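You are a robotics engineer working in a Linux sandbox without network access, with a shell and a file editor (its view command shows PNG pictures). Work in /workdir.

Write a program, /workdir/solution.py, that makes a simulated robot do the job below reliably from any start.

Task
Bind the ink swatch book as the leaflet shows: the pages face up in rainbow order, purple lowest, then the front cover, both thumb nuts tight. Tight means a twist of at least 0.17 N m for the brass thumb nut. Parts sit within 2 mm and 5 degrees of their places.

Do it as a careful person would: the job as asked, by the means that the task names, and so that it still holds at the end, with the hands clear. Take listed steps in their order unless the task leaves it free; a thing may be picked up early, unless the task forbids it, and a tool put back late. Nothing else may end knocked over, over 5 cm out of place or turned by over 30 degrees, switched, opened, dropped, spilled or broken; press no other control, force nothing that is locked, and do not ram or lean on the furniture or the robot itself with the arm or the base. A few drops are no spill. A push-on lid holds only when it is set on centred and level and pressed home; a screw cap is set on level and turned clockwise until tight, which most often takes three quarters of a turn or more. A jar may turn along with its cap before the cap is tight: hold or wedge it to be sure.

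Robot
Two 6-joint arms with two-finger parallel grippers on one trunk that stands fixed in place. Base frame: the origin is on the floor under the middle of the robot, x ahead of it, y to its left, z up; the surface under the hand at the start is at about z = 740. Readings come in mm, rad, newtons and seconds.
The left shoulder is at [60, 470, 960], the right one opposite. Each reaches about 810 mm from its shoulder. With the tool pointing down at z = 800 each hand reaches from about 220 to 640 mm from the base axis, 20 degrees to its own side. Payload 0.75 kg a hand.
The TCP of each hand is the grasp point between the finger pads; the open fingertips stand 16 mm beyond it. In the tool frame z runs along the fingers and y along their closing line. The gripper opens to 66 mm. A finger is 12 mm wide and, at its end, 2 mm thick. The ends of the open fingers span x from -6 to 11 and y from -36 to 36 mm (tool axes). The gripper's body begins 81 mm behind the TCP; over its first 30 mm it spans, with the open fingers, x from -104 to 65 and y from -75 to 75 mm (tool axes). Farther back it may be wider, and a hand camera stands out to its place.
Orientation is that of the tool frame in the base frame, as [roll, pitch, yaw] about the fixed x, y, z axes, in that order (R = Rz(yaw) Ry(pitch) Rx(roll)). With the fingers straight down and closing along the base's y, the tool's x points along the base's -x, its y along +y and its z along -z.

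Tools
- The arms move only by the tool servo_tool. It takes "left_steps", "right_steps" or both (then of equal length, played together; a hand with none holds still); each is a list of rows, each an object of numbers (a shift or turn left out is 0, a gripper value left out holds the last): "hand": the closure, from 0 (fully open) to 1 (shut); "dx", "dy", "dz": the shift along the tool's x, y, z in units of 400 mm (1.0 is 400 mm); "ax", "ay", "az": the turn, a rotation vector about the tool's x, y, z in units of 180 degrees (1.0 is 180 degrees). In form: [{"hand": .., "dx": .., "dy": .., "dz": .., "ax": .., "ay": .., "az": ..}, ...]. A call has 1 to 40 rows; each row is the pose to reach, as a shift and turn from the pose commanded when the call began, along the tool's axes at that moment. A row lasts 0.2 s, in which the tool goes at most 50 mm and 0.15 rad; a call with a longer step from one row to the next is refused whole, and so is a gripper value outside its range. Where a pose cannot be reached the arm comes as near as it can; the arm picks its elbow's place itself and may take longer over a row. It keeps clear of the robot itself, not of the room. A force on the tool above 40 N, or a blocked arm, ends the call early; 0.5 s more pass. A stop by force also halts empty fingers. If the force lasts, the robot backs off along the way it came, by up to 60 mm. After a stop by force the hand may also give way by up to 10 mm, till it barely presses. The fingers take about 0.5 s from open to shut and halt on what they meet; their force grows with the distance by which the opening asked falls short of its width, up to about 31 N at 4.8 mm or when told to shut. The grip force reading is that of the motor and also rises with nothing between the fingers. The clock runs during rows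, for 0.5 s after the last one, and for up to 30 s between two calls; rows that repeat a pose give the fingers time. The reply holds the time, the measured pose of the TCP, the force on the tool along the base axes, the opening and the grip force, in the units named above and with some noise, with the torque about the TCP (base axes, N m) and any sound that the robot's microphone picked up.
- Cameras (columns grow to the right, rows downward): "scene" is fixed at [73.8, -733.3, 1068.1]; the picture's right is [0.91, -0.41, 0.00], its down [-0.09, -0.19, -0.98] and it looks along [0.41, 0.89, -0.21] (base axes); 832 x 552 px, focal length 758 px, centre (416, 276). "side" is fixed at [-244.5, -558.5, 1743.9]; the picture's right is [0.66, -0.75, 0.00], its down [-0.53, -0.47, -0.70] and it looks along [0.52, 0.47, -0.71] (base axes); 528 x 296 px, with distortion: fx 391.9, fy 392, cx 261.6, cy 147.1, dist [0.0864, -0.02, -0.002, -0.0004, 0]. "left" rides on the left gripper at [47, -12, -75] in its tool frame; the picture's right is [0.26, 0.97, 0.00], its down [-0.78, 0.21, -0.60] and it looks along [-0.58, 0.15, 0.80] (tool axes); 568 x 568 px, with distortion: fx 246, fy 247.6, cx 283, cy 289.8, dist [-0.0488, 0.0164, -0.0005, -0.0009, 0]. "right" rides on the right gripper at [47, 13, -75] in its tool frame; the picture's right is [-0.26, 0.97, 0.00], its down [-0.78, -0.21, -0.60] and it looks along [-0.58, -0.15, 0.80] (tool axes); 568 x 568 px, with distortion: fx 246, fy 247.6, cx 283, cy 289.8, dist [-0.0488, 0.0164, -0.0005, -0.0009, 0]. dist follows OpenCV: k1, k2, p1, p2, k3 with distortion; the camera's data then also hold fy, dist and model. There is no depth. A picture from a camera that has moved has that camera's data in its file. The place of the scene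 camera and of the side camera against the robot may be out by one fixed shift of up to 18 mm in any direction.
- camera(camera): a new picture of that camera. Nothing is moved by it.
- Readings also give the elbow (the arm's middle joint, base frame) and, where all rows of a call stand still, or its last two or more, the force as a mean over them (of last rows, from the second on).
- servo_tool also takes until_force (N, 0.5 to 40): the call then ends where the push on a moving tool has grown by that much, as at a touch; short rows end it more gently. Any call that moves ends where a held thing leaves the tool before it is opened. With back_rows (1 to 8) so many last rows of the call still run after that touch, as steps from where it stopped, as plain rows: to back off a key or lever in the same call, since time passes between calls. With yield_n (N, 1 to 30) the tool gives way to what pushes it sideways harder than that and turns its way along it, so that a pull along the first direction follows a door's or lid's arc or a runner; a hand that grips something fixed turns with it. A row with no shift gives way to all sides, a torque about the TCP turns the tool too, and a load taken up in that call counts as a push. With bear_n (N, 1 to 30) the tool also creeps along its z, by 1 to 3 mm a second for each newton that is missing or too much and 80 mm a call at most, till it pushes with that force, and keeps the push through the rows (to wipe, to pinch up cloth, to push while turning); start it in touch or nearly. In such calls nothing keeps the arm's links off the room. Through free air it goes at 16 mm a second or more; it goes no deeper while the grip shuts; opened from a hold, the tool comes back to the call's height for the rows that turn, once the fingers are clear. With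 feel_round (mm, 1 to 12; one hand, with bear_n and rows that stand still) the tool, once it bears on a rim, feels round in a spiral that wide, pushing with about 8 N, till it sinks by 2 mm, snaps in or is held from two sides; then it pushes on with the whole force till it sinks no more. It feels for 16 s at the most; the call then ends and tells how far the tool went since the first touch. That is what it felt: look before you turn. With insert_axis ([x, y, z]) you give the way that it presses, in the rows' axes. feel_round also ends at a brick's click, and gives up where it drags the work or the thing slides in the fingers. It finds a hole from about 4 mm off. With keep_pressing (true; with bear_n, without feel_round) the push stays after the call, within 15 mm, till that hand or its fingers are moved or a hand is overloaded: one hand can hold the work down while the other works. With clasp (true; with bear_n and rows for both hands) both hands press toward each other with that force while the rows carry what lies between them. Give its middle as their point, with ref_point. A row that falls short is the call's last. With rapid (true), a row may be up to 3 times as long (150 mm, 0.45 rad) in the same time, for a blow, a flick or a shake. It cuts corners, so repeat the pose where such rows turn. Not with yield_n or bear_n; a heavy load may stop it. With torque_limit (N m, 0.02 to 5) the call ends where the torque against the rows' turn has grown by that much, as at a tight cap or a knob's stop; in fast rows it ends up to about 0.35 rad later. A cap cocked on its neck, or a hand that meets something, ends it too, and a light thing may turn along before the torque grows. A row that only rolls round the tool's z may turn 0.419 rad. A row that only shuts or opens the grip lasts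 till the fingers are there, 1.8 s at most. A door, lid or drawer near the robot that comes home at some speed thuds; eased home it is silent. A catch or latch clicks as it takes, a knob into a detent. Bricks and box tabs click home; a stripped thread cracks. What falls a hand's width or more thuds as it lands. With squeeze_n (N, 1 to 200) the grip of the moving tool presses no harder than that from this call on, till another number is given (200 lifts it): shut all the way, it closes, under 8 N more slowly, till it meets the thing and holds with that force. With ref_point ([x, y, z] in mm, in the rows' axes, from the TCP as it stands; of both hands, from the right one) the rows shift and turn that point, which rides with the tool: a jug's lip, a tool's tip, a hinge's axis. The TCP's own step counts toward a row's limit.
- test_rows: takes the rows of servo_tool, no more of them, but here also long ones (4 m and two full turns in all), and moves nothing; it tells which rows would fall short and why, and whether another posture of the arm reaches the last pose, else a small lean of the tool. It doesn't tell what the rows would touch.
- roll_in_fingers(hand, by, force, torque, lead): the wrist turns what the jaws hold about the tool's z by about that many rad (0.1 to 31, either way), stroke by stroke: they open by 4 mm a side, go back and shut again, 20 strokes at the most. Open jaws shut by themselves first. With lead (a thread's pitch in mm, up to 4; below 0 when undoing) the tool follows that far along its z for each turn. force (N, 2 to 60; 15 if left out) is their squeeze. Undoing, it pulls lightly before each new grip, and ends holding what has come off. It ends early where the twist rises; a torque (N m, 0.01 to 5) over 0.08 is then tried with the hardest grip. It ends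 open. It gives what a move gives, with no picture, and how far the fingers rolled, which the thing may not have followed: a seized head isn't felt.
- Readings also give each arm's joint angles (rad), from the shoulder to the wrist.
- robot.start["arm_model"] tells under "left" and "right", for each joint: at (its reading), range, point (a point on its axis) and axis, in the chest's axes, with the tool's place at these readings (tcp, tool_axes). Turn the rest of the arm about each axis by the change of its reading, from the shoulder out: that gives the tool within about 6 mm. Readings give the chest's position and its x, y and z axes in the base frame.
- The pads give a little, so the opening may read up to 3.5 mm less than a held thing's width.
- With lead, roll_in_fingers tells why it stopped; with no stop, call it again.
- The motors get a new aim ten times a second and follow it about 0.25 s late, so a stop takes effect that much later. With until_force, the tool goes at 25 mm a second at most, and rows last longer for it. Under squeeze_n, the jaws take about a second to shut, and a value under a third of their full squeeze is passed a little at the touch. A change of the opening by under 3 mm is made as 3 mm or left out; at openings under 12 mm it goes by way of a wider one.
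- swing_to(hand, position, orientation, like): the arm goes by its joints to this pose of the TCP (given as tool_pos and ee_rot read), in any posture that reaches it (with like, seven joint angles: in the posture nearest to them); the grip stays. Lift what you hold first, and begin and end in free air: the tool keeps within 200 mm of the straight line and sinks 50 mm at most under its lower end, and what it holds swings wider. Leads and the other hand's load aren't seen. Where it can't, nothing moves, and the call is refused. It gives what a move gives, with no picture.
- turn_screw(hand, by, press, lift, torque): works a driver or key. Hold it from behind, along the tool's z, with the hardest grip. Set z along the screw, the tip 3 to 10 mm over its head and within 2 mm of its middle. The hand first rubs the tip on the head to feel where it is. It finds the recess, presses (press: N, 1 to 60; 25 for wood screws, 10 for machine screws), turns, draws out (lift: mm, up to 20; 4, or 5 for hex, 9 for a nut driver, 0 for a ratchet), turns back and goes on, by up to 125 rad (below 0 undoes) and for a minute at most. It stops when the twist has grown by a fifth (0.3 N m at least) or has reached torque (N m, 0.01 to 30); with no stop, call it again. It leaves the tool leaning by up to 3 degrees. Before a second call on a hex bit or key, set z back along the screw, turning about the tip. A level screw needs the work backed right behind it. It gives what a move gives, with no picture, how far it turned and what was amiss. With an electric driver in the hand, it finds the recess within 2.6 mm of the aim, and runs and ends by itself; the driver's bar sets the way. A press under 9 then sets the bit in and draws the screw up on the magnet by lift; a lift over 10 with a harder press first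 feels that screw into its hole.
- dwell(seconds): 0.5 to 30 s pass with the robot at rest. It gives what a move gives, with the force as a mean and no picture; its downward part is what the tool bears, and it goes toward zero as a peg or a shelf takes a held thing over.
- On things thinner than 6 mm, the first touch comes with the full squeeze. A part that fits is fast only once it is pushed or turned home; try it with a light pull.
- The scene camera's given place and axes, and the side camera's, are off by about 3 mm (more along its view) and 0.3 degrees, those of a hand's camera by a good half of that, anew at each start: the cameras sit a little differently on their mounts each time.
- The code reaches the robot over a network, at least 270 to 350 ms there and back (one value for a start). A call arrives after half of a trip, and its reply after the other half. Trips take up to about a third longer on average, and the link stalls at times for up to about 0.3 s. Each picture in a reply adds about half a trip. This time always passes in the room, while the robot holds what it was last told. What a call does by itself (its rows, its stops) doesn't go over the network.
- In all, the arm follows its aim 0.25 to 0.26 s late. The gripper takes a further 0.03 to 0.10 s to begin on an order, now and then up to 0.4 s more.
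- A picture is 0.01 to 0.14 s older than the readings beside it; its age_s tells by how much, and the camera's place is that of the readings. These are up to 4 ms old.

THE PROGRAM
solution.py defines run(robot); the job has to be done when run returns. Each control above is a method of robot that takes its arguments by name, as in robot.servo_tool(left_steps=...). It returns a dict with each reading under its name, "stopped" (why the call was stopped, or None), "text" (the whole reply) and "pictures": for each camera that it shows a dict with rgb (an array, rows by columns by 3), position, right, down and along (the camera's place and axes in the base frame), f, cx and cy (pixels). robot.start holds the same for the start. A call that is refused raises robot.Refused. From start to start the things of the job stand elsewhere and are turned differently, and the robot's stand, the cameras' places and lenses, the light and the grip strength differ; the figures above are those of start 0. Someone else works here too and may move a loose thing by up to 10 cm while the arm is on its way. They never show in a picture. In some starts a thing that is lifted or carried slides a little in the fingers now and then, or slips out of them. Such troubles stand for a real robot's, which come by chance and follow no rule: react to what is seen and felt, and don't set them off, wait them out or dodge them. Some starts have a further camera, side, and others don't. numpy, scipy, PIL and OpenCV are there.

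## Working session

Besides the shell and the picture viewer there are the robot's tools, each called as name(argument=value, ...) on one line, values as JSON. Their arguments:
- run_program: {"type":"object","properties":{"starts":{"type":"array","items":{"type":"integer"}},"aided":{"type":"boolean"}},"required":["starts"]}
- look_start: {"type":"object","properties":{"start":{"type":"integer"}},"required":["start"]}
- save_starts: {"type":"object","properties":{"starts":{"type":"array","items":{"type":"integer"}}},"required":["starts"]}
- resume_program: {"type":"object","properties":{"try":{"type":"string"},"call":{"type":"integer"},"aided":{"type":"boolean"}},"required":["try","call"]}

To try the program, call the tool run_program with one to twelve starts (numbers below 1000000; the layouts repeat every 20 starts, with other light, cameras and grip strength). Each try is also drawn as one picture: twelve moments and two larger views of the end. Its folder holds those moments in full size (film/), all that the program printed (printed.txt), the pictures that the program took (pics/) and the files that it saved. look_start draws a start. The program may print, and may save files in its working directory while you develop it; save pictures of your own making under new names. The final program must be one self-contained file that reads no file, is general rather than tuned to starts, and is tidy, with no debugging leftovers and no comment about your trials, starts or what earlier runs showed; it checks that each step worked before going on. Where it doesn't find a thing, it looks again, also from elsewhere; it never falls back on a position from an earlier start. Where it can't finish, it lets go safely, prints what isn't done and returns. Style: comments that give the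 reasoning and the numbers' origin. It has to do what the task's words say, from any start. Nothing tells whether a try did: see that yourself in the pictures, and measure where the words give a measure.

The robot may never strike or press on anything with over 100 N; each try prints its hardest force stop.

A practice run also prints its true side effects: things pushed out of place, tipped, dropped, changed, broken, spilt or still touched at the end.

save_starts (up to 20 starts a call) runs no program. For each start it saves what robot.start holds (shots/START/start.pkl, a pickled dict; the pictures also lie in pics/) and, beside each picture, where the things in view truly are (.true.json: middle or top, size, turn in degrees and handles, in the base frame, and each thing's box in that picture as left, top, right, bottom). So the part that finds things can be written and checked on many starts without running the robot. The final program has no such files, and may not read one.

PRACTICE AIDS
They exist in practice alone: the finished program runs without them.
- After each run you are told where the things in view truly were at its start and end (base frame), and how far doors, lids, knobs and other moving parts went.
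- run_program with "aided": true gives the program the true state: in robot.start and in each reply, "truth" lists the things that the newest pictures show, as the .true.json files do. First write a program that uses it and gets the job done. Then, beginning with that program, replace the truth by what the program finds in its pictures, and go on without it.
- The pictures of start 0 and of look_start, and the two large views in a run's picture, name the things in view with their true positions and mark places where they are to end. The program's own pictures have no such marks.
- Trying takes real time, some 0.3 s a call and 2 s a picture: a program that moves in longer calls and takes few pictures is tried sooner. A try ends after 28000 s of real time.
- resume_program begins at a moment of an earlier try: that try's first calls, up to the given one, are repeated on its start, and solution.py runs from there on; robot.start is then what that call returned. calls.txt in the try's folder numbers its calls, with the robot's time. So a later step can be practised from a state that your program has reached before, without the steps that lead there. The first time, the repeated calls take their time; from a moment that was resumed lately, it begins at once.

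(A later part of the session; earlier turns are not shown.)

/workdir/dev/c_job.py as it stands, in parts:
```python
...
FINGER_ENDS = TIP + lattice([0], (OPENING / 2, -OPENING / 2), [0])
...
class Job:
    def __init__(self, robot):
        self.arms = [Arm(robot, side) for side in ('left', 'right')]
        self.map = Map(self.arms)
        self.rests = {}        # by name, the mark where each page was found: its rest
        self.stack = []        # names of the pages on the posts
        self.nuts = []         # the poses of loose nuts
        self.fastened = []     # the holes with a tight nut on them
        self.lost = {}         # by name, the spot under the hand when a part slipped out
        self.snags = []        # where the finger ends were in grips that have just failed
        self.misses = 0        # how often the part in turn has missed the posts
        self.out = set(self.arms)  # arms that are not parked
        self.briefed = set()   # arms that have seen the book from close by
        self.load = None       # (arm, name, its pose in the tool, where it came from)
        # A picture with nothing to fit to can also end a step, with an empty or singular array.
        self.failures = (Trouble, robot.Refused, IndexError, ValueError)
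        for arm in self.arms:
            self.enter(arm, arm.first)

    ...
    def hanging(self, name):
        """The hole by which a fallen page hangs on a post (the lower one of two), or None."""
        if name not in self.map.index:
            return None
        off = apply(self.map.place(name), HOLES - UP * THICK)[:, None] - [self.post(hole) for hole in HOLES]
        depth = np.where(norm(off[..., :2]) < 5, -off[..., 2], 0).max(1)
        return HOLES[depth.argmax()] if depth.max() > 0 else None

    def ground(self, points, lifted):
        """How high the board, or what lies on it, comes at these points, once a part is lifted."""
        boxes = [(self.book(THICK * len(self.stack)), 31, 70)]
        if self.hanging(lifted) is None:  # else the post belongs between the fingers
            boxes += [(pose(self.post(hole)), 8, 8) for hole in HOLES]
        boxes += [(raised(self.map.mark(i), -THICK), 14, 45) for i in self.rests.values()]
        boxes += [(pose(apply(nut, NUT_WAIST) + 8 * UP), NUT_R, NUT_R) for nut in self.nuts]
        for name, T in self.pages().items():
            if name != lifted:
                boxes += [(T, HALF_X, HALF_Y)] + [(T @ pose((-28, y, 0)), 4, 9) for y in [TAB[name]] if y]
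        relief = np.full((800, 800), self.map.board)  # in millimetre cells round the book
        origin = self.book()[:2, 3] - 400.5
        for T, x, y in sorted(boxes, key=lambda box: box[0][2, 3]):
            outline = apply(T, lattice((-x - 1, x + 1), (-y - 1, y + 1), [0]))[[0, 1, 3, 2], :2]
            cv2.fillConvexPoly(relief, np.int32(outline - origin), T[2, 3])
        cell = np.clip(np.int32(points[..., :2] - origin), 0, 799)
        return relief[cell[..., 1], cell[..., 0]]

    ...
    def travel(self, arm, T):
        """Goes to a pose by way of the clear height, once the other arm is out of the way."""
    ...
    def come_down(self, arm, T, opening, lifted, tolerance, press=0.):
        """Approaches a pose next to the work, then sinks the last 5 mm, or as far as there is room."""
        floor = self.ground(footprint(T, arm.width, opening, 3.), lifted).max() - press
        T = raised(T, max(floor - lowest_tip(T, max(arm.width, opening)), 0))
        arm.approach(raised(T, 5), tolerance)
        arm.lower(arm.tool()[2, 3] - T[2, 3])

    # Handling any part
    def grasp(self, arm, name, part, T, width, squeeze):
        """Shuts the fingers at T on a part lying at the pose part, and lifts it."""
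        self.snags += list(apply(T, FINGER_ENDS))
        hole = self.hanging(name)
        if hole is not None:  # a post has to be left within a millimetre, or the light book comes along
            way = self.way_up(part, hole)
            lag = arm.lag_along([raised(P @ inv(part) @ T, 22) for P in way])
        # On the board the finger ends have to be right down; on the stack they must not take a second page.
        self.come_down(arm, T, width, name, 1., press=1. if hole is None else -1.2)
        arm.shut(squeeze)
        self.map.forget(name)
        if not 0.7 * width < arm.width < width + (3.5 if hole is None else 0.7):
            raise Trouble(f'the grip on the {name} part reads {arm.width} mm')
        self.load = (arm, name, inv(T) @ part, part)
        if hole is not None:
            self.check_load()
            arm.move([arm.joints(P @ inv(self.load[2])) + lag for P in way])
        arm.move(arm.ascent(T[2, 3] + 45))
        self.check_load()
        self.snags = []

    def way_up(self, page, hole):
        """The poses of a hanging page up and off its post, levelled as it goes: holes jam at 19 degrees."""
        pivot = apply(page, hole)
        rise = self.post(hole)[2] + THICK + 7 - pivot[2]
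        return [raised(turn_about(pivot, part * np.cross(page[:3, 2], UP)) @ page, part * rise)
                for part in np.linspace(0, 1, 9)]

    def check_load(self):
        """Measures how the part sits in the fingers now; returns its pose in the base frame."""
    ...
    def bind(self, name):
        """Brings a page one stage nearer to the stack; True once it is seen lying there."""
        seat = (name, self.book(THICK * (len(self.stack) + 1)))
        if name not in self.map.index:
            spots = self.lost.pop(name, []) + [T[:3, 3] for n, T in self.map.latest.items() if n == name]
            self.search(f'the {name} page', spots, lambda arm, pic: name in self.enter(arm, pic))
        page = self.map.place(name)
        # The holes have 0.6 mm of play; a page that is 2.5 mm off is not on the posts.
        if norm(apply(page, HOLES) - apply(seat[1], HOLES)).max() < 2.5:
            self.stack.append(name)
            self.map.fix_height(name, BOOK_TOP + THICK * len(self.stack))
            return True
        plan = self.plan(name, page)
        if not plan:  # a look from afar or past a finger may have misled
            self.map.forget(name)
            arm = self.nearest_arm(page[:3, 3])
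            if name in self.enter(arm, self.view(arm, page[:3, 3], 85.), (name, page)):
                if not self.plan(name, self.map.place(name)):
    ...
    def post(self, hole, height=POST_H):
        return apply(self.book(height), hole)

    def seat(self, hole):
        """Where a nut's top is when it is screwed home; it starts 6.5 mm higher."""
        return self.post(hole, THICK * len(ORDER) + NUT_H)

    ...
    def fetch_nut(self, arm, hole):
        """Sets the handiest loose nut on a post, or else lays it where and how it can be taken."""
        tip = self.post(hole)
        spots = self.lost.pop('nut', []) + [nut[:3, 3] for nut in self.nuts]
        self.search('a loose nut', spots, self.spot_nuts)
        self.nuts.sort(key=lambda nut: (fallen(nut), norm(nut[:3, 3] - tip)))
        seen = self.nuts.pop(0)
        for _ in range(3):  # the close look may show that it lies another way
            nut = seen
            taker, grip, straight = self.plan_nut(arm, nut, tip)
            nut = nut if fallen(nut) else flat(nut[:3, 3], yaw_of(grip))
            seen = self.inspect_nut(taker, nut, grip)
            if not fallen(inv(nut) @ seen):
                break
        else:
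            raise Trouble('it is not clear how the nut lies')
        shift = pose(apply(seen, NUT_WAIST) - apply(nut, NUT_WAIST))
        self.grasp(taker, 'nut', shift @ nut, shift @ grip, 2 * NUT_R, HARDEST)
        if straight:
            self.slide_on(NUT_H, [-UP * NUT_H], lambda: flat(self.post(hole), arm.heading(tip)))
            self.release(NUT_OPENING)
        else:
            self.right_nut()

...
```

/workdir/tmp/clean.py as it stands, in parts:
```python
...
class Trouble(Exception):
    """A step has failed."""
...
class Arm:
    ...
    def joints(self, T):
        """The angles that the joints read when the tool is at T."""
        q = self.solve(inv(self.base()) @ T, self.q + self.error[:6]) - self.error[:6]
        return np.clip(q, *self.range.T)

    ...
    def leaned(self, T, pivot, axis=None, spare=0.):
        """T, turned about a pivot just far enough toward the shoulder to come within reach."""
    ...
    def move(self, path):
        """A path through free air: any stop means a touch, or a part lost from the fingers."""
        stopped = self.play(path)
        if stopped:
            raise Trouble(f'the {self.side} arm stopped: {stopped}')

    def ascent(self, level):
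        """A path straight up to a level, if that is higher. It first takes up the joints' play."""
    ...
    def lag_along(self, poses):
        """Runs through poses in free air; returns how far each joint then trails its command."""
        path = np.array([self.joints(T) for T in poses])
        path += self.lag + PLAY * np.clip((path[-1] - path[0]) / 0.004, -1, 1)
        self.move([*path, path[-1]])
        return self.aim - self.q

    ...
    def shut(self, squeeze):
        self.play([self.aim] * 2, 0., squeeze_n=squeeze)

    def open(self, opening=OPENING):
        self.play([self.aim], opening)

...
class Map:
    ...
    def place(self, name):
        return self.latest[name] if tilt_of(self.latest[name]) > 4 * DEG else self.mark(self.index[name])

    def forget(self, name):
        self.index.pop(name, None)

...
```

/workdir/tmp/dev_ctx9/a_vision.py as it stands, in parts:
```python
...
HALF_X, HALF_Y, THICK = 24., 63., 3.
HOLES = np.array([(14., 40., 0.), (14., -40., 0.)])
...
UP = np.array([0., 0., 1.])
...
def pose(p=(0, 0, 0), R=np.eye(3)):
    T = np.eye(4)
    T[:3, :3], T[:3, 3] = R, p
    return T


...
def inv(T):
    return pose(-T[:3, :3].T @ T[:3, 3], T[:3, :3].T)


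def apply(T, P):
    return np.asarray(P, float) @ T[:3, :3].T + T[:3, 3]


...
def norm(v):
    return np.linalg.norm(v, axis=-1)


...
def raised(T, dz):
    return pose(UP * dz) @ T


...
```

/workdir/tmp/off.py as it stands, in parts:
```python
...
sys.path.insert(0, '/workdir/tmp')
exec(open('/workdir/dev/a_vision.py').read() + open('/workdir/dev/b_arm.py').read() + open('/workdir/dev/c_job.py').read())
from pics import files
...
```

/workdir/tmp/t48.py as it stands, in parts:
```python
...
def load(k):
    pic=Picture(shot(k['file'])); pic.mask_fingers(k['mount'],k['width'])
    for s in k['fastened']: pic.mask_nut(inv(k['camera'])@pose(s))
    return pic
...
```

```bash
cd /workdir && python3 - <<'E'
p='dev/c_job.py'; s=open(p).read()
def rep(a,b):
    global s
    assert s.count(a)==1,(s.count(a),a); s=s.replace(a,b)
rep('''        if self.hanging(lifted) is None:  # else the post belongs between the fingers
            boxes += [(pose(self.post(hole)), 8, 8) for hole in HOLES]
''','''        posts, hole = self.post(HOLES), self.hanging(lifted)
        if hole is not None:  # the post in that hole belongs between the fingers
            posts = posts[norm((posts - apply(self.map.place(lifted), hole))[:, :2]) > 8]
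        boxes += [(pose(post), 8, 8) for post in posts]
''')
rep('''        off = apply(self.map.place(name), HOLES - UP * THICK)[:, None] - [self.post(hole) for hole in HOLES]
''','''        off = apply(self.map.place(name), HOLES - UP * THICK)[:, None] - self.post(HOLES)
''')
a=s.index("    def grasp(self"); b=s.index("    def way_up(")
s=s[:a]+'''    def grasp(self, arm, name, part, T, width, squeeze):
        """Shuts the fingers at T on a part lying at the pose part, and lifts it.

        On the board the finger ends have to be right down; on the stack they must not take a second page.
        A page that hangs on a post has to leave it within a millimetre, or the light book comes along.
        So that way is first run empty, to learn the joints' lag on it.
        """
        hole = self.hanging(name)
        if hole is not None:
            way = self.way_up(part, hole)
            lag = arm.lag_along([raised(P @ inv(part) @ T, 22) for P in way])
        press, excess = (1., 3.5) if hole is None else (-1.2, 0.7)
        self.come_down(arm, T, width, name, 1., press)
        arm.shut(squeeze)
        self.map.forget(name)
        if not 0.7 * width < arm.width < width + excess:
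            raise Trouble(f'the grip on the {name} part reads {arm.width} mm')
        self.load = (arm, name, inv(T) @ part, part)
        if hole is not None:
            self.check_load()
            arm.move([arm.joints(P @ inv(self.load[2])) + lag for P in way])
        arm.move(arm.ascent(T[2, 3] + 45))
        self.check_load()
        self.snags = []

'''+s[b:]
rep('''            page = self.map.place(name)
        self.travel(arm, arm.leaned(raised(page @ grip, 45), page[:3, 3]))
''','''            page = self.map.place(name)
        self.snags += list(apply(page @ grip, FINGER_ENDS))
        self.travel(arm, arm.leaned(raised(page @ grip, 45), page[:3, 3]))
''')
rep('''        self.grasp(taker, 'nut',''','''        self.snags += list(apply(shift @ grip, FINGER_ENDS))
        self.grasp(taker, 'nut',''')
rep("# where the finger ends were in grips that have just failed","# the finger ends of the grips tried since the last one that held")
open(p,'w').write(s)
E
grep -n "def norm" -A3 dev/a_vision.py; awk 'length>110{print FILENAME": "FNR}' dev/[abc]_*.py; diff tmp/dev_ctx9/c_job.py dev/c_job.py
```

```text
80:def norm(v):
81-    return np.linalg.norm(v, axis=-1)
82-
83-
87c87
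<         self.snags = []        # where the finger ends were in grips that have just failed
---
>         self.snags = []        # the finger ends of the grips tried since the last one that held
115a116,123
>     def hanging(self, name):
>         """The hole by which a fallen page hangs on a post (the lower one of two), or None."""
>         if name not in self.map.index:
>             return None
>         off = apply(self.map.place(name), HOLES - UP * THICK)[:, None] - self.post(HOLES)
>         depth = np.where(norm(off[..., :2]) < 5, -off[..., 2], 0).max(1)
>         return HOLES[depth.argmax()] if depth.max() > 0 else None
> 
119c127,130
<         boxes += [(pose(self.post(hole)), 8, 8) for hole in HOLES]
---
>         posts, hole = self.post(HOLES), self.hanging(lifted)
>         if hole is not None:  # the post in that hole belongs between the fingers
>             posts = posts[norm((posts - apply(self.map.place(lifted), hole))[:, :2]) > 8]
>         boxes += [(pose(post), 8, 8) for post in posts]
249,251c260,271
<         """Shuts the fingers at T on a part lying at the pose part, and lifts it."""
<         self.snags += list(apply(T, FINGER_ENDS))
<         self.come_down(arm, T, width, name, 1., press=1.)  # on the board, the ends have to be right down
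---
>         """Shuts the fingers at T on a part lying at the pose part, and lifts it.
> 
>         On the board the finger ends have to be right down; on the stack they must not take a second page.
>         A page that hangs on a post has to leave it within a millimetre, or the light book comes along.
>         So that way is first run empty, to learn the joints' lag on it.
>         """
>         hole = self.hanging(name)
>         if hole is not None:
>             way = self.way_up(part, hole)
>             lag = arm.lag_along([raised(P @ inv(part) @ T, 22) for P in way])
>         press, excess = (1., 3.5) if hole is None else (-1.2, 0.7)
>         self.come_down(arm, T, width, name, 1., press)
254c274
<         if not 0.7 * width < arm.width < width + 3.5:
---
>         if not 0.7 * width < arm.width < width + excess:
256a277,279
>         if hole is not None:
>             self.check_load()
>             arm.move([arm.joints(P @ inv(self.load[2])) + lag for P in way])
260a284,290
>     def way_up(self, page, hole):
>         """The poses of a hanging page up and off its post, levelled as it goes: holes jam at 19 degrees."""
>         pivot = apply(page, hole)
>         rise = self.post(hole)[2] + THICK + 7 - pivot[2]
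>         return [raised(turn_about(pivot, part * np.cross(page[:3, 2], UP)) @ page, part * rise)
>                 for part in np.linspace(0, 1, 9)]
> 
363c393,397
<         take = AWKWARD + self.grip_costs(name, page, grips)
---
>         take, hole = AWKWARD + self.grip_costs(name, page, grips), self.hanging(name)
>         if hole is not None:
>             # Taken far from that hole it would cock on the post; a slanted grip would pass over one edge.
>             take += abs(CHOICES[:, 1] - hole[1]) / 4 + 100 * abs(CHOICES[:, 3])
>             take += [arm.effort(self.way_up(page, hole)[-1] @ grips) for arm in self.arms]
392,393c426,427
<         if cost == np.inf:
<             raise Trouble(f'the {name} page is out of reach')
---
>         if cost == np.inf or self.hanging(name) is not None:  # a post would drag the book along
>             raise Trouble(f'the {name} page can be neither taken nor pushed')
428a463
>         self.snags += list(apply(page @ grip, FINGER_ENDS))
553a589
>         self.snags += list(apply(shift @ grip, FINGER_ENDS))
```

```bash
cd /workdir && python3 - <<'E'
p='dev/c_job.py'; s=open(p).read()
a='''        # The holes have 0.6 mm of play; a page that is 2.5 mm off is not on the posts.
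        if norm(apply(page, HOLES) - apply(seat[1], HOLES)).max() < 2.5:
'''
b='''        # Level on the stack, a page is either on both posts or beside one, with that hole 13 mm off.
        if norm((apply(page, HOLES) - apply(seat[1], HOLES)) / (6, 6, 2.5)).max() < 1:
'''
assert s.count(a)==1; open(p,'w').write(s.replace(a,b))
E
./build.sh final; python3 -m pyflakes solution.py 2>/dev/null; awk 'length>110{print FILENAME": "FNR}' solution.py; md5sum solution.py; mkdir -p tmp/dev_ctx10 && cp dev/[abc]_*.py solution.py tmp/dev_ctx10/; grep -n "^class \|^def \|^import\|^from" solution.py | wc -l; tail -5 solution.py
```

```text
1609 solution.py
fd4feb53ecb553d37f183457f85d97af  solution.py
67
    for arm in job.arms:
        try:
            job.park(arm)
        except job.failures as trouble:
            print(f'The {arm.side} arm is not parked: {trouble}')
```

run_program(starts=[517,509,506,500,519,507,518,511,504,501,516,502])

```text
start 517: the program ran to its end; ended at 1909 s after 763 calls; force stops 0; side effects: none; picture: runs/046_start517/film.png
truly, at the start (base frame, mm): purple swatch page middle [366.0, -155.0, 761.0], turned -90.0 degrees; blue swatch page middle [454.0, 225.0, 761.0], turned -90.0 degrees; green swatch page middle [278.0, -155.0, 761.0], turned -90.0 degrees; yellow swatch page middle [278.0, 225.0, 761.0], turned -90.0 degrees; orange swatch page middle [454.0, -155.0, 761.0], turned -90.0 degrees; red swatch page middle [366.0, 225.0, 761.0], turned -90.0 degrees; front cover middle [462.0, 35.0, 761.0], turned -90.0 degrees; brass thumb nut middle [282.0, 75.0, 757.0], turned -90.0 degrees; brass thumb nut middle [282.0, -5.0, 757.0], turned -90.0 degrees; back cover with posts middle [370.0, 35.0, 780.0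], turned -90.0 degrees; swatch book board middle [370.0, 35.0, 753.0], turned -90.0 degrees; leaf-stamped t-shirt middle [398.0, -406.0, 770.0], its own corners (two of the hem, then the upper outer ends) [[417.0, -358.0, 742.0], [412.0, -423.0, 741.0], [415.0, -490.0, 741.0], [359.0, -344.0, 741.0]], the middle of its top edge [387.0, -459.0, 767.0], 21% lying open; leaflet middle [625.0, -95.0, 873.0], turned -88.0 degrees
truly, at the end (base frame, mm): purple swatch page middle [367.0, 35.0, 767.0], turned -90.0 degrees; blue swatch page middle [366.0, 36.0, 770.0], turned -90.0 degrees; green swatch page middle [367.0, 35.0, 773.0], turned -90.0 degrees; yellow swatch page middle [367.0, 36.0, 776.0], turned -90.0 degrees; orange swatch page middle [367.0, 36.0, 779.0], turned -90.0 degrees; red swatch page middle [366.0, 36.0, 782.0], turned -90.0 degrees; front cover middle [370.0, 36.0, 785.0], turned -90.0 degrees; brass thumb nut middle [385.0, 75.0, 794.0], turned -106.0 degrees; brass thumb nut middle [384.0, -5.0, 794.0], turned -137.0 degrees; leaf-stamped t-shirt middle [398.0, -406.0, 770.0], its own corners (two of the hem, then the upper outer ends) [[417.0, -358.0, 742.0], [412.0, -423.0, 741.0], [415.0, -490.0, 741.0], [359.0, -344.0, 741.0]], the middle of its top edge [387.0, -459.0, 767.0], 21% lying open; folded yellow t-shirt middle [350.0, -715.0, 771.0], turned -89.0 degrees; folded yellow t-shirt middle [360.0, -711.0, 750.0], turned -91.0 degrees; back cover with posts middle [370.0, 35.0, 780.0], turned -90.0 degrees; swatch book board middle [370.0, 35.0, 753.0], turned -90.0 degrees; leaflet middle [625.0, -95.0, 873.0], turned -88.0 degrees
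Done: the purple page
Done: the blue page
Trying again: the right arm stopped: stopped in row 10 (right hand): the held thing left the tool; the commanded pose is now the measured one
Done: the green page
Done: the yellow page
Done: the orange page
Trying again: the left arm stopped: stopped in row 14 (left hand): the held thing left the tool; the commanded pose is now the measured one
Trying again: the grip on the red part reads 0.0 mm
Done: the red page
Done: the cover
The twist on the nut read 0.38 N m.
Done: one nut
The twist on the nut read 0.35 N m.
Done: the other nut

start 509: the program ran to its end; ended at 1696 s after 629 calls; force stops 0; side effects: none; picture: runs/046_start509/film.png
truly, at the start (base frame, mm): purple swatch page middle [366.0, -155.0, 761.0], turned -90.0 degrees; blue swatch page middle [454.0, 225.0, 761.0], turned -90.0 degrees; green swatch page middle [278.0, -155.0, 761.0], turned -90.0 degrees; yellow swatch page middle [278.0, 225.0, 761.0], turned -90.0 degrees; orange swatch page middle [454.0, -155.0, 761.0], turned -90.0 degrees; red swatch page middle [366.0, 225.0, 761.0], turned -90.0 degrees; front cover middle [462.0, 35.0, 761.0], turned -90.0 degrees; brass thumb nut middle [282.0, 75.0, 757.0], turned -90.0 degrees; brass thumb nut middle [282.0, -5.0, 757.0], turned -90.0 degrees; back cover with posts middle [370.0, 35.0, 780.0], turned -90.0 degrees; swatch book board middle [370.0, 35.0, 753.0], turned -90.0 degrees; leaf-stamped t-shirt middle [398.0, -406.0, 770.0], its own corners (two of the hem, then the upper outer ends) [[417.0, -358.0, 742.0], [412.0, -423.0, 741.0], [415.0, -490.0, 741.0], [359.0, -344.0, 741.0]], the middle of its top edge [387.0, -459.0, 767.0], 21% lying open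; leaflet middle [651.0, 78.0, 873.0], turned -94.0 degrees
truly, at the end (base frame, mm): purple swatch page middle [366.0, 35.0, 767.0], turned -91.0 degrees; blue swatch page middle [366.0, 35.0, 770.0], turned -91.0 degrees; green swatch page middle [366.0, 35.0, 773.0], turned -91.0 degrees; yellow swatch page middle [366.0, 35.0, 776.0], turned -91.0 degrees; orange swatch page middle [365.0, 36.0, 779.0], turned -90.0 degrees; red swatch page middle [366.0, 36.0, 782.0], turned -91.0 degrees; front cover middle [370.0, 36.0, 785.0], turned -91.0 degrees; brass thumb nut middle [385.0, 75.0, 794.0], turned -107.0 degrees; brass thumb nut middle [384.0, -5.0, 794.0], turned -135.0 degrees; leaf-stamped t-shirt middle [398.0, -406.0, 770.0], its own corners (two of the hem, then the upper outer ends) [[417.0, -358.0, 742.0], [412.0, -423.0, 741.0], [415.0, -490.0, 741.0], [359.0, -344.0, 741.0]], the middle of its top edge [387.0, -459.0, 767.0], 21% lying open; folded yellow t-shirt middle [350.0, -715.0, 771.0], turned -89.0 degrees; folded yellow t-shirt middle [360.0, -711.0, 750.0], turned -91.0 degrees; back cover with posts middle [370.0, 35.0, 780.0], turned -90.0 degrees; swatch book board middle [370.0, 35.0, 753.0], turned -90.0 degrees
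Done: the purple page
Done: the blue page
Done: the green page
Done: the yellow page
Done: the orange page
Done: the red page
Done: the cover
The twist on the nut read 0.36 N m.
Done: one nut
The twist on the nut read 0.34 N m.
Done: the other nut

start 506: the program ran to its end; ended at 2000 s after 760 calls; force stops 0; side effects: none; picture: runs/046_start506/film.png
truly, at the start (base frame, mm): purple swatch page middle [366.0, -155.0, 761.0], turned -90.0 degrees; blue swatch page middle [454.0, 225.0, 761.0], turned -90.0 degrees; green swatch page middle [278.0, -155.0, 761.0], turned -90.0 degrees; yellow swatch page middle [278.0, 225.0, 761.0], turned -90.0 degrees; orange swatch page middle [454.0, -155.0, 761.0], turned -90.0 degrees; red swatch page middle [366.0, 225.0, 761.0], turned -90.0 degrees; front cover middle [462.0, 35.0, 761.0], turned -90.0 degrees; brass thumb nut middle [282.0, 75.0, 757.0], turned -90.0 degrees; brass thumb nut middle [282.0, -5.0, 757.0], turned -90.0 degrees; back cover with posts middle [370.0, 35.0, 780.0], turned -90.0 degrees; swatch book board middle [370.0, 35.0, 753.0], turned -90.0 degrees; leaf-stamped t-shirt middle [398.0, -406.0, 770.0], its own corners (two of the hem, then the upper outer ends) [[417.0, -358.0, 742.0], [412.0, -423.0, 741.0], [415.0, -490.0, 741.0], [359.0, -344.0, 741.0]], the middle of its top edge [387.0, -459.0, 767.0], 21% lying open; leaflet middle [650.0, 14.0, 873.0], turned -92.0 degrees
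truly, at the end (base frame, mm): purple swatch page middle [367.0, 34.0, 767.0], turned -90.0 degrees; blue swatch page middle [367.0, 35.0, 770.0], turned -90.0 degrees; green swatch page middle [367.0, 34.0, 773.0], turned -90.0 degrees; yellow swatch page middle [366.0, 36.0, 776.0], turned -91.0 degrees; orange swatch page middle [366.0, 35.0, 779.0], turned -90.0 degrees; red swatch page middle [366.0, 36.0, 782.0], turned -91.0 degrees; front cover middle [370.0, 36.0, 785.0], turned -91.0 degrees; brass thumb nut middle [385.0, 75.0, 794.0], turned -123.0 degrees; brass thumb nut middle [384.0, -5.0, 794.0], turned -134.0 degrees; leaf-stamped t-shirt middle [398.0, -406.0, 770.0], its own corners (two of the hem, then the upper outer ends) [[417.0, -358.0, 742.0], [412.0, -423.0, 741.0], [415.0, -490.0, 741.0], [359.0, -344.0, 741.0]], the middle of its top edge [387.0, -459.0, 767.0], 21% lying open; folded yellow t-shirt middle [350.0, -715.0, 771.0], turned -89.0 degrees; folded yellow t-shirt middle [360.0, -711.0, 750.0], turned -91.0 degrees; back cover with posts middle [370.0, 35.0, 780.0], turned -90.0 degrees; swatch book board middle [370.0, 35.0, 753.0], turned -90.0 degrees
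Done: the purple page
Done: the blue page
Done: the green page
Done: the yellow page
Done: the orange page
Done: the red page
Done: the cover
Trying again: the nut is no longer where it was
The twist on the nut read 0.39 N m.
Done: one nut
The twist on the nut read 0.33 N m.
Done: the other nut

start 500: the program ran to its end; ended at 1864 s after 688 calls; force stops 0; side effects: none; picture: runs/046_start500/film.png
truly, at the start (base frame, mm): purple swatch page middle [416.0, -155.0, 761.0], turned -90.0 degrees; blue swatch page middle [504.0, 225.0, 761.0], turned -90.0 degrees; green swatch page middle [328.0, -155.0, 761.0], turned -90.0 degrees; yellow swatch page middle [328.0, 225.0, 761.0], turned -90.0 degrees; orange swatch page middle [504.0, -155.0, 761.0], turned -90.0 degrees; red swatch page middle [416.0, 225.0, 761.0], turned -90.0 degrees; front cover middle [512.0, 35.0, 761.0], turned -90.0 degrees; brass thumb nut middle [332.0, 75.0, 757.0], turned -90.0 degrees; brass thumb nut middle [332.0, -5.0, 757.0], turned -90.0 degrees; back cover with posts middle [420.0, 35.0, 780.0], turned -90.0 degrees; swatch book board middle [420.0, 35.0, 753.0], turned -90.0 degrees; leaf-stamped t-shirt middle [448.0, -406.0, 770.0], its own corners (two of the hem, then the upper outer ends) [[467.0, -358.0, 742.0], [462.0, -423.0, 741.0], [465.0, -490.0, 741.0], [409.0, -344.0, 741.0]], the middle of its top edge [437.0, -459.0, 767.0], 21% lying open; leaflet middle [696.0, -10.0, 873.0], turned -90.0 degrees
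truly, at the end (base frame, mm): purple swatch page middle [415.0, 35.0, 767.0], turned -91.0 degrees; blue swatch page middle [416.0, 35.0, 770.0], turned -91.0 degrees; green swatch page middle [416.0, 34.0, 773.0], turned -91.0 degrees; yellow swatch page middle [416.0, 34.0, 776.0], turned -91.0 degrees; orange swatch page middle [416.0, 35.0, 779.0], turned -91.0 degrees; red swatch page middle [416.0, 35.0, 782.0], turned -91.0 degrees; front cover middle [420.0, 36.0, 785.0], turned -91.0 degrees; brass thumb nut middle [435.0, 75.0, 794.0], turned -116.0 degrees; brass thumb nut middle [434.0, -5.0, 794.0], turned -133.0 degrees; leaf-stamped t-shirt middle [448.0, -406.0, 770.0], its own corners (two of the hem, then the upper outer ends) [[467.0, -358.0, 742.0], [462.0, -423.0, 741.0], [465.0, -490.0, 741.0], [409.0, -344.0, 741.0]], the middle of its top edge [437.0, -459.0, 767.0], 21% lying open; folded yellow t-shirt middle [400.0, -715.0, 771.0], turned -89.0 degrees; folded yellow t-shirt middle [410.0, -711.0, 750.0], turned -91.0 degrees; back cover with posts middle [420.0, 35.0, 780.0], turned -90.0 degrees; swatch book board middle [420.0, 35.0, 753.0], turned -90.0 degrees
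Done: the purple page
Done: the blue page
Done: the green page
Done: the yellow page
Done: the orange page
Done: the red page
Done: the cover
The twist on the nut read 0.34 N m.
Done: one nut
Trying again: the nut is no longer where it was
The twist on the nut read 0.34 N m.
Done: the other nut

start 519: the program ran to its end; ended at 2231 s after 874 calls; force stops 0; side effects: none; picture: runs/046_start519/film.png
truly, at the start (base frame, mm): purple swatch page middle [466.0, -155.0, 761.0], turned -90.0 degrees; blue swatch page middle [554.0, 225.0, 761.0], turned -90.0 degrees; green swatch page middle [378.0, -155.0, 761.0], turned -90.0 degrees; yellow swatch page middle [378.0, 225.0, 761.0], turned -90.0 degrees; orange swatch page middle [554.0, -155.0, 761.0], turned -90.0 degrees; red swatch page middle [466.0, 225.0, 761.0], turned -90.0 degrees; front cover middle [562.0, 35.0, 761.0], turned -90.0 degrees; brass thumb nut middle [382.0, 75.0, 757.0], turned -90.0 degrees; brass thumb nut middle [400.0, 10.0, 757.0], turned 146.0 degrees; back cover with posts middle [470.0, 35.0, 780.0], turned -90.0 degrees; swatch book board middle [470.0, 35.0, 753.0], turned -90.0 degrees; leaf-stamped t-shirt middle [498.0, -406.0, 770.0], its own corners (two of the hem, then the upper outer ends) [[517.0, -357.0, 742.0], [512.0, -423.0, 741.0], [515.0, -490.0, 741.0], [459.0, -343.0, 741.0]], the middle of its top edge [487.0, -459.0, 767.0], 21% lying open
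truly, at the end (base frame, mm): purple swatch page middle [465.0, 35.0, 767.0], turned -91.0 degrees; blue swatch page middle [465.0, 36.0, 770.0], turned -91.0 degrees; green swatch page middle [465.0, 36.0, 773.0], turned -91.0 degrees; yellow swatch page middle [465.0, 36.0, 776.0], turned -91.0 degrees; orange swatch page middle [465.0, 36.0, 779.0], turned -91.0 degrees; red swatch page middle [466.0, 36.0, 782.0], turned -91.0 degrees; front cover middle [470.0, 36.0, 785.0], turned -92.0 degrees; brass thumb nut middle [485.0, 76.0, 794.0], turned -115.0 degrees; brass thumb nut middle [484.0, -4.0, 794.0], turned 101.0 degrees; leaf-stamped t-shirt middle [498.0, -406.0, 770.0], its own corners (two of the hem, then the upper outer ends) [[517.0, -357.0, 742.0], [512.0, -423.0, 741.0], [515.0, -490.0, 741.0], [459.0, -343.0, 741.0]], the middle of its top edge [487.0, -459.0, 767.0], 21% lying open; folded yellow t-shirt middle [450.0, -715.0, 771.0], turned -89.0 degrees; folded yellow t-shirt middle [460.0, -710.0, 750.0], turned -91.0 degrees; back cover with posts middle [470.0, 36.0, 780.0], turned -90.0 degrees; swatch book board middle [470.0, 36.0, 753.0], turned -90.0 degrees
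Done: the purple page
Done: the blue page
Trying again: the right arm stopped: stopped in row 6 (right hand): the held thing left the tool; the commanded pose is now the measured one
Done: the green page
Done: the yellow page
Done: the orange page
Done: the red page
Done: the cover
The twist on the nut read 0.38 N m.
Done: one nut
The twist on the nut read 0.37 N m.
Done: the other nut

start 507: the program ran to its end; ended at 2115 s after 829 calls; force stops 0; side effects: none; picture: runs/046_start507/film.png
truly, at the start (base frame, mm): purple swatch page middle [516.0, -105.0, 761.0], turned -90.0 degrees; blue swatch page middle [604.0, 275.0, 761.0], turned -90.0 degrees; green swatch page middle [428.0, -105.0, 761.0], turned -90.0 degrees; yellow swatch page middle [428.0, 275.0, 761.0], turned -90.0 degrees; orange swatch page middle [604.0, -105.0, 761.0], turned -90.0 degrees; red swatch page middle [516.0, 275.0, 761.0], turned -90.0 degrees; front cover middle [612.0, 85.0, 761.0], turned -90.0 degrees; brass thumb nut middle [412.0, 139.0, 757.0], turned 38.0 degrees; brass thumb nut middle [421.0, 57.0, 757.0], turned 71.0 degrees; back cover with posts middle [520.0, 85.0, 780.0], turned -90.0 degrees; swatch book board middle [520.0, 85.0, 753.0], turned -90.0 degrees; leaf-stamped t-shirt middle [548.0, -356.0, 770.0], its own corners (two of the hem, then the upper outer ends) [[567.0, -308.0, 742.0], [562.0, -373.0, 741.0], [565.0, -440.0, 741.0], [509.0, -294.0, 741.0]], the middle of its top edge [537.0, -409.0, 767.0], 21% lying open
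truly, at the end (base frame, mm): purple swatch page middle [516.0, 86.0, 767.0], turned -91.0 degrees; blue swatch page middle [515.0, 87.0, 770.0], turned -90.0 degrees; green swatch page middle [515.0, 87.0, 773.0], turned -91.0 degrees; yellow swatch page middle [516.0, 87.0, 776.0], turned -90.0 degrees; orange swatch page middle [515.0, 87.0, 779.0], turned -90.0 degrees; red swatch page middle [515.0, 86.0, 782.0], turned -90.0 degrees; front cover middle [520.0, 87.0, 785.0], turned -91.0 degrees; brass thumb nut middle [534.0, 46.0, 794.0], turned -12.0 degrees; brass thumb nut middle [534.0, 126.0, 794.0], turned 50.0 degrees; leaf-stamped t-shirt middle [548.0, -356.0, 770.0], its own corners (two of the hem, then the upper outer ends) [[567.0, -308.0, 742.0], [562.0, -373.0, 741.0], [565.0, -440.0, 741.0], [509.0, -294.0, 741.0]], the middle of its top edge [537.0, -409.0, 767.0], 21% lying open; folded yellow t-shirt middle [500.0, -665.0, 771.0], turned -89.0 degrees; folded yellow t-shirt middle [510.0, -661.0, 750.0], turned -91.0 degrees; back cover with posts middle [520.0, 86.0, 780.0], turned -90.0 degrees; swatch book board middle [520.0, 86.0, 753.0], turned -90.0 degrees
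Trying again: the grip on the purple part reads 53.5 mm
Done: the purple page
Done: the blue page
Done: the green page
Done: the yellow page
Done: the orange page
Done: the red page
Done: the cover
The twist on the nut read 0.36 N m.
Done: one nut
Trying again: the nut part has missed the posts
The twist on the nut read 0.33 N m.
Done: the other nut

start 518: the program ran to its end; ended at 1656 s after 662 calls; force stops 0; side effects: none; picture: runs/046_start518/film.png
truly, at the start (base frame, mm): purple swatch page middle [516.0, -55.0, 761.0], turned -90.0 degrees; blue swatch page middle [604.0, 325.0, 761.0], turned -90.0 degrees; green swatch page middle [428.0, -55.0, 761.0], turned -90.0 degrees; yellow swatch page middle [428.0, 325.0, 761.0], turned -90.0 degrees; orange swatch page middle [604.0, -55.0, 761.0], turned -90.0 degrees; red swatch page middle [516.0, 325.0, 761.0], turned -90.0 degrees; front cover middle [612.0, 135.0, 761.0], turned -90.0 degrees; brass thumb nut middle [432.0, 175.0, 757.0], turned -90.0 degrees; brass thumb nut middle [440.0, 82.0, 757.0], turned -56.0 degrees; back cover with posts middle [520.0, 135.0, 780.0], turned -90.0 degrees; swatch book board middle [520.0, 135.0, 753.0], turned -90.0 degrees; leaf-stamped t-shirt middle [548.0, -306.0, 770.0], its own corners (two of the hem, then the upper outer ends) [[567.0, -258.0, 742.0], [562.0, -323.0, 741.0], [565.0, -390.0, 741.0], [509.0, -244.0, 741.0]], the middle of its top edge [537.0, -359.0, 767.0], 21% lying open
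truly, at the end (base frame, mm): purple swatch page middle [516.0, 137.0, 767.0], turned -91.0 degrees; blue swatch page middle [515.0, 137.0, 770.0], turned -91.0 degrees; green swatch page middle [515.0, 137.0, 773.0], turned -90.0 degrees; yellow swatch page middle [515.0, 137.0, 776.0], turned -91.0 degrees; orange swatch page middle [515.0, 137.0, 779.0], turned -91.0 degrees; red swatch page middle [515.0, 137.0, 782.0], turned -91.0 degrees; front cover middle [519.0, 137.0, 785.0], turned -90.0 degrees; brass thumb nut middle [534.0, 176.0, 794.0], turned -119.0 degrees; brass thumb nut middle [533.0, 96.0, 794.0], turned -89.0 degrees; leaf-stamped t-shirt middle [548.0, -306.0, 770.0], its own corners (two of the hem, then the upper outer ends) [[567.0, -258.0, 742.0], [562.0, -323.0, 741.0], [565.0, -390.0, 741.0], [509.0, -244.0, 741.0]], the middle of its top edge [537.0, -359.0, 767.0], 21% lying open; folded yellow t-shirt middle [500.0, -615.0, 771.0], turned -89.0 degrees; folded yellow t-shirt middle [510.0, -611.0, 750.0], turned -91.0 degrees; back cover with posts middle [519.0, 136.0, 780.0], turned -90.0 degrees; swatch book board middle [519.0, 137.0, 753.0], turned -90.0 degrees
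Done: the purple page
Done: the blue page
Done: the green page
Done: the yellow page
Done: the orange page
Done: the red page
Done: the cover
The twist on the nut read 0.34 N m.
Done: one nut
The twist on the nut read 0.35 N m.
Done: the other nut

start 511: the program ran to its end; ended at 1652 s after 639 calls; force stops 0; side effects: none; picture: runs/046_start511/film.png
truly, at the start (base frame, mm): purple swatch page middle [416.0, 45.0, 761.0], turned -90.0 degrees; blue swatch page middle [504.0, 425.0, 761.0], turned -90.0 degrees; green swatch page middle [328.0, 45.0, 761.0], turned -90.0 degrees; yellow swatch page middle [328.0, 425.0, 761.0], turned -90.0 degrees; orange swatch page middle [504.0, 45.0, 761.0], turned -90.0 degrees; red swatch page middle [416.0, 425.0, 761.0], turned -90.0 degrees; front cover middle [512.0, 235.0, 761.0], turned -90.0 degrees; brass thumb nut middle [316.0, 288.0, 757.0], turned 69.0 degrees; brass thumb nut middle [332.0, 195.0, 757.0], turned -90.0 degrees; leaf-stamped t-shirt middle [448.0, -206.0, 770.0], its own corners (two of the hem, then the upper outer ends) [[467.0, -158.0, 742.0], [462.0, -223.0, 741.0], [465.0, -290.0, 741.0], [409.0, -144.0, 741.0]], the middle of its top edge [437.0, -259.0, 767.0], 21% lying open; back cover with posts middle [420.0, 235.0, 780.0], turned -90.0 degrees; swatch book board middle [420.0, 235.0, 753.0], turned -90.0 degrees; leaflet middle [679.0, 131.0, 873.0], turned -92.0 degrees
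truly, at the end (base frame, mm): purple swatch page middle [415.0, 237.0, 767.0], turned -91.0 degrees; blue swatch page middle [416.0, 237.0, 770.0], turned -90.0 degrees; green swatch page middle [416.0, 236.0, 773.0], turned -91.0 degrees; yellow swatch page middle [416.0, 237.0, 776.0], turned -91.0 degrees; orange swatch page middle [416.0, 236.0, 779.0], turned -91.0 degrees; red swatch page middle [415.0, 237.0, 782.0], turned -91.0 degrees; front cover middle [420.0, 237.0, 785.0], turned -91.0 degrees; brass thumb nut middle [434.0, 196.0, 794.0], turned 32.0 degrees; brass thumb nut middle [434.0, 276.0, 794.0], turned -104.0 degrees; folded yellow t-shirt middle [400.0, -515.0, 771.0], turned -89.0 degrees; folded yellow t-shirt middle [410.0, -511.0, 750.0], turned -91.0 degrees; back cover with posts middle [420.0, 236.0, 780.0], turned -90.0 degrees; swatch book board middle [420.0, 236.0, 753.0], turned -90.0 degrees; leaf-stamped t-shirt middle [448.0, -206.0, 770.0], its own corners (two of the hem, then the upper outer ends) [[467.0, -158.0, 742.0], [462.0, -223.0, 741.0], [465.0, -290.0, 741.0], [409.0, -144.0, 741.0]], the middle of its top edge [437.0, -259.0, 767.0], 21% lying open; leaflet middle [679.0, 131.0, 873.0], turned -92.0 degrees
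Done: the purple page
Done: the blue page
Done: the green page
Done: the yellow page
Done: the orange page
Done: the red page
Done: the cover
The twist on the nut read 0.38 N m.
Done: one nut
The twist on the nut read 0.38 N m.
Done: the other nut

start 504: the program ran to its end; ended at 1757 s after 664 calls; force stops 0; side effects: none; picture: runs/046_start504/film.png
truly, at the start (base frame, mm): purple swatch page middle [466.0, -5.0, 761.0], turned -90.0 degrees; blue swatch page middle [554.0, 375.0, 761.0], turned -90.0 degrees; green swatch page middle [378.0, -5.0, 761.0], turned -90.0 degrees; yellow swatch page middle [378.0, 375.0, 761.0], turned -90.0 degrees; orange swatch page middle [554.0, -5.0, 761.0], turned -90.0 degrees; red swatch page middle [466.0, 375.0, 761.0], turned -90.0 degrees; front cover middle [562.0, 185.0, 761.0], turned -90.0 degrees; brass thumb nut middle [382.0, 225.0, 757.0], turned -90.0 degrees; brass thumb nut middle [382.0, 145.0, 757.0], turned -90.0 degrees; leaf-stamped t-shirt middle [498.0, -256.0, 770.0], its own corners (two of the hem, then the upper outer ends) [[517.0, -208.0, 742.0], [512.0, -273.0, 741.0], [515.0, -340.0, 741.0], [459.0, -194.0, 741.0]], the middle of its top edge [487.0, -309.0, 767.0], 21% lying open; back cover with posts middle [470.0, 185.0, 780.0], turned -90.0 degrees; swatch book board middle [470.0, 185.0, 753.0], turned -90.0 degrees; leaflet middle [736.0, 108.0, 873.0], turned -96.0 degrees
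truly, at the end (base frame, mm): purple swatch page middle [467.0, 185.0, 767.0], turned -90.0 degrees; blue swatch page middle [466.0, 185.0, 770.0], turned -90.0 degrees; green swatch page middle [466.0, 185.0, 773.0], turned -90.0 degrees; yellow swatch page middle [466.0, 185.0, 776.0], turned -90.0 degrees; orange swatch page middle [467.0, 185.0, 779.0], turned -90.0 degrees; red swatch page middle [466.0, 185.0, 782.0], turned -90.0 degrees; front cover middle [470.0, 185.0, 785.0], turned -90.0 degrees; brass thumb nut middle [485.0, 225.0, 794.0], turned -110.0 degrees; brass thumb nut middle [484.0, 145.0, 794.0], turned -121.0 degrees; folded yellow t-shirt middle [450.0, -565.0, 771.0], turned -89.0 degrees; folded yellow t-shirt middle [460.0, -561.0, 750.0], turned -91.0 degrees; leaf-stamped t-shirt middle [498.0, -256.0, 770.0], its own corners (two of the hem, then the upper outer ends) [[517.0, -208.0, 742.0], [512.0, -273.0, 741.0], [515.0, -340.0, 741.0], [459.0, -194.0, 741.0]], the middle of its top edge [487.0, -309.0, 767.0], 21% lying open; back cover with posts middle [470.0, 185.0, 780.0], turned -90.0 degrees; swatch book board middle [470.0, 185.0, 753.0], turned -90.0 degrees
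Done: the purple page
Done: the blue page
Done: the green page
Done: the yellow page
Done: the orange page
Done: the red page
Done: the cover
The twist on the nut read 0.34 N m.
Done: one nut
The twist on the nut read 0.41 N m.
Done: the other nut

start 501: the program ran to its end; ended at 1874 s after 683 calls; force stops 0; side effects: none; picture: runs/046_start501/film.png
truly, at the start (base frame, mm): purple swatch page middle [416.0, -55.0, 761.0], turned -90.0 degrees; blue swatch page middle [504.0, 325.0, 761.0], turned -90.0 degrees; green swatch page middle [328.0, -55.0, 761.0], turned -90.0 degrees; yellow swatch page middle [328.0, 325.0, 761.0], turned -90.0 degrees; orange swatch page middle [504.0, -55.0, 761.0], turned -90.0 degrees; red swatch page middle [416.0, 325.0, 761.0], turned -90.0 degrees; front cover middle [512.0, 135.0, 761.0], turned -90.0 degrees; brass thumb nut middle [332.0, 175.0, 757.0], turned -90.0 degrees; brass thumb nut middle [332.0, 95.0, 757.0], turned -90.0 degrees; leaf-stamped t-shirt middle [448.0, -306.0, 770.0], its own corners (two of the hem, then the upper outer ends) [[467.0, -258.0, 742.0], [462.0, -323.0, 741.0], [465.0, -390.0, 741.0], [409.0, -244.0, 741.0]], the middle of its top edge [437.0, -359.0, 767.0], 21% lying open; back cover with posts middle [420.0, 135.0, 780.0], turned -90.0 degrees; swatch book board middle [420.0, 135.0, 753.0], turned -90.0 degrees; leaflet middle [676.0, 138.0, 873.0], turned -92.0 degrees
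truly, at the end (base frame, mm): purple swatch page middle [415.0, 137.0, 767.0], turned -91.0 degrees; blue swatch page middle [416.0, 137.0, 770.0], turned -91.0 degrees; green swatch page middle [416.0, 137.0, 773.0], turned -91.0 degrees; yellow swatch page middle [415.0, 137.0, 776.0], turned -91.0 degrees; orange swatch page middle [415.0, 136.0, 779.0], turned -91.0 degrees; red swatch page middle [416.0, 137.0, 782.0], turned -91.0 degrees; front cover middle [420.0, 137.0, 785.0], turned -91.0 degrees; brass thumb nut middle [435.0, 176.0, 794.0], turned -115.0 degrees; brass thumb nut middle [434.0, 96.0, 794.0], turned -97.0 degrees; leaf-stamped t-shirt middle [448.0, -306.0, 770.0], its own corners (two of the hem, then the upper outer ends) [[467.0, -258.0, 742.0], [462.0, -323.0, 741.0], [465.0, -390.0, 741.0], [409.0, -244.0, 741.0]], the middle of its top edge [437.0, -359.0, 767.0], 21% lying open; folded yellow t-shirt middle [400.0, -615.0, 771.0], turned -89.0 degrees; folded yellow t-shirt middle [410.0, -610.0, 750.0], turned -91.0 degrees; back cover with posts middle [420.0, 136.0, 780.0], turned -90.0 degrees; swatch book board middle [420.0, 136.0, 753.0], turned -90.0 degrees; leaflet middle [676.0, 138.0, 873.0], turned -92.0 degrees
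Done: the purple page
Done: the blue page
Done: the green page
Done: the yellow page
Done: the orange page
Done: the red page
Done: the cover
The twist on the nut read 0.36 N m.
Done: one nut
The twist on the nut read 0.39 N m.
Done: the other nut

start 516: the program ran to its end; ended at 1592 s after 635 calls; force stops 0; side effects: none; picture: runs/046_start516/film.png
truly, at the start (base frame, mm): purple swatch page middle [416.0, -5.0, 761.0], turned -90.0 degrees; blue swatch page middle [504.0, 375.0, 761.0], turned -90.0 degrees; green swatch page middle [328.0, -5.0, 761.0], turned -90.0 degrees; yellow swatch page middle [328.0, 375.0, 761.0], turned -90.0 degrees; orange swatch page middle [504.0, -5.0, 761.0], turned -90.0 degrees; red swatch page middle [416.0, 375.0, 761.0], turned -90.0 degrees; front cover middle [512.0, 185.0, 761.0], turned -90.0 degrees; brass thumb nut middle [332.0, 225.0, 757.0], turned -90.0 degrees; brass thumb nut middle [313.0, 123.0, 757.0], turned -51.0 degrees; back cover with posts middle [420.0, 185.0, 780.0], turned -90.0 degrees; swatch book board middle [420.0, 185.0, 753.0], turned -90.0 degrees; leaflet middle [690.0, 94.0, 873.0], turned -95.0 degrees; leaf-stamped t-shirt middle [448.0, -256.0, 770.0], its own corners (two of the hem, then the upper outer ends) [[467.0, -208.0, 742.0], [462.0, -273.0, 741.0], [465.0, -340.0, 741.0], [409.0, -194.0, 741.0]], the middle of its top edge [437.0, -309.0, 767.0], 21% lying open
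truly, at the end (base frame, mm): purple swatch page middle [416.0, 186.0, 767.0], turned -91.0 degrees; blue swatch page middle [416.0, 186.0, 770.0], turned -91.0 degrees; green swatch page middle [416.0, 186.0, 773.0], turned -91.0 degrees; yellow swatch page middle [416.0, 186.0, 776.0], turned -91.0 degrees; orange swatch page middle [415.0, 186.0, 779.0], turned -90.0 degrees; red swatch page middle [416.0, 186.0, 782.0], turned -91.0 degrees; front cover middle [420.0, 186.0, 785.0], turned -91.0 degrees; brass thumb nut middle [435.0, 225.0, 794.0], turned -115.0 degrees; brass thumb nut middle [434.0, 145.0, 794.0], turned -122.0 degrees; folded yellow t-shirt middle [400.0, -565.0, 771.0], turned -89.0 degrees; leaf-stamped t-shirt middle [448.0, -256.0, 770.0], its own corners (two of the hem, then the upper outer ends) [[467.0, -208.0, 742.0], [462.0, -273.0, 741.0], [465.0, -340.0, 741.0], [409.0, -194.0, 741.0]], the middle of its top edge [437.0, -309.0, 767.0], 21% lying open; folded yellow t-shirt middle [410.0, -561.0, 750.0], turned -91.0 degrees; back cover with posts middle [420.0, 185.0, 780.0], turned -90.0 degrees; swatch book board middle [420.0, 185.0, 753.0], turned -90.0 degrees
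Done: the purple page
Done: the blue page
Done: the green page
Done: the yellow page
Done: the orange page
Done: the red page
Done: the cover
The twist on the nut read 0.35 N m.
Done: one nut
Trying again: the nut is no longer where it was
Trying again: the left arm stopped: stopped in row 6 (left hand): the held thing left the tool; the commanded pose is now the measured one
The twist on the nut read 0.38 N m.
Done: the other nut

start 502: the program ran to its end; ended at 1870 s after 715 calls; force stops 0; side effects: none; picture: runs/046_start502/film.png
truly, at the start (base frame, mm): purple swatch page middle [416.0, -55.0, 761.0], turned -90.0 degrees; blue swatch page middle [504.0, 325.0, 761.0], turned -90.0 degrees; green swatch page middle [328.0, -55.0, 761.0], turned -90.0 degrees; yellow swatch page middle [328.0, 325.0, 761.0], turned -90.0 degrees; orange swatch page middle [504.0, -55.0, 761.0], turned -90.0 degrees; red swatch page middle [416.0, 325.0, 761.0], turned -90.0 degrees; front cover middle [512.0, 135.0, 761.0], turned -90.0 degrees; brass thumb nut middle [332.0, 187.0, 757.0], turned 69.0 degrees; brass thumb nut middle [332.0, 95.0, 757.0], turned -90.0 degrees; back cover with posts middle [420.0, 135.0, 780.0], turned -90.0 degrees; leaf-stamped t-shirt middle [448.0, -306.0, 770.0], its own corners (two of the hem, then the upper outer ends) [[467.0, -258.0, 742.0], [462.0, -323.0, 741.0], [465.0, -390.0, 741.0], [409.0, -244.0, 741.0]], the middle of its top edge [437.0, -359.0, 767.0], 21% lying open; swatch book board middle [420.0, 135.0, 753.0], turned -90.0 degrees; leaflet middle [688.0, 79.0, 873.0], turned -91.0 degrees
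truly, at the end (base frame, mm): purple swatch page middle [415.0, 137.0, 767.0], turned -91.0 degrees; blue swatch page middle [416.0, 137.0, 770.0], turned -91.0 degrees; green swatch page middle [416.0, 136.0, 773.0], turned -91.0 degrees; yellow swatch page middle [416.0, 136.0, 776.0], turned -91.0 degrees; orange swatch page middle [416.0, 137.0, 779.0], turned -90.0 degrees; red swatch page middle [415.0, 137.0, 782.0], turned -91.0 degrees; front cover middle [419.0, 137.0, 785.0], turned -91.0 degrees; brass thumb nut middle [434.0, 176.0, 794.0], turned 40.0 degrees; brass thumb nut middle [434.0, 96.0, 794.0], turned -123.0 degrees; leaf-stamped t-shirt middle [448.0, -306.0, 770.0], its own corners (two of the hem, then the upper outer ends) [[467.0, -258.0, 742.0], [462.0, -323.0, 741.0], [465.0, -390.0, 741.0], [409.0, -244.0, 741.0]], the middle of its top edge [437.0, -359.0, 767.0], 21% lying open; folded yellow t-shirt middle [400.0, -615.0, 771.0], turned -89.0 degrees; folded yellow t-shirt middle [410.0, -611.0, 750.0], turned -91.0 degrees; back cover with posts middle [420.0, 136.0, 780.0], turned -90.0 degrees; swatch book board middle [420.0, 136.0, 753.0], turned -90.0 degrees
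Done: the purple page
Done: the blue page
Done: the green page
Done: the yellow page
Done: the orange page
Done: the red page
Done: the cover
The twist on the nut read 0.37 N m.
Done: one nut
The twist on the nut read 0.34 N m.
Done: the other nut
```

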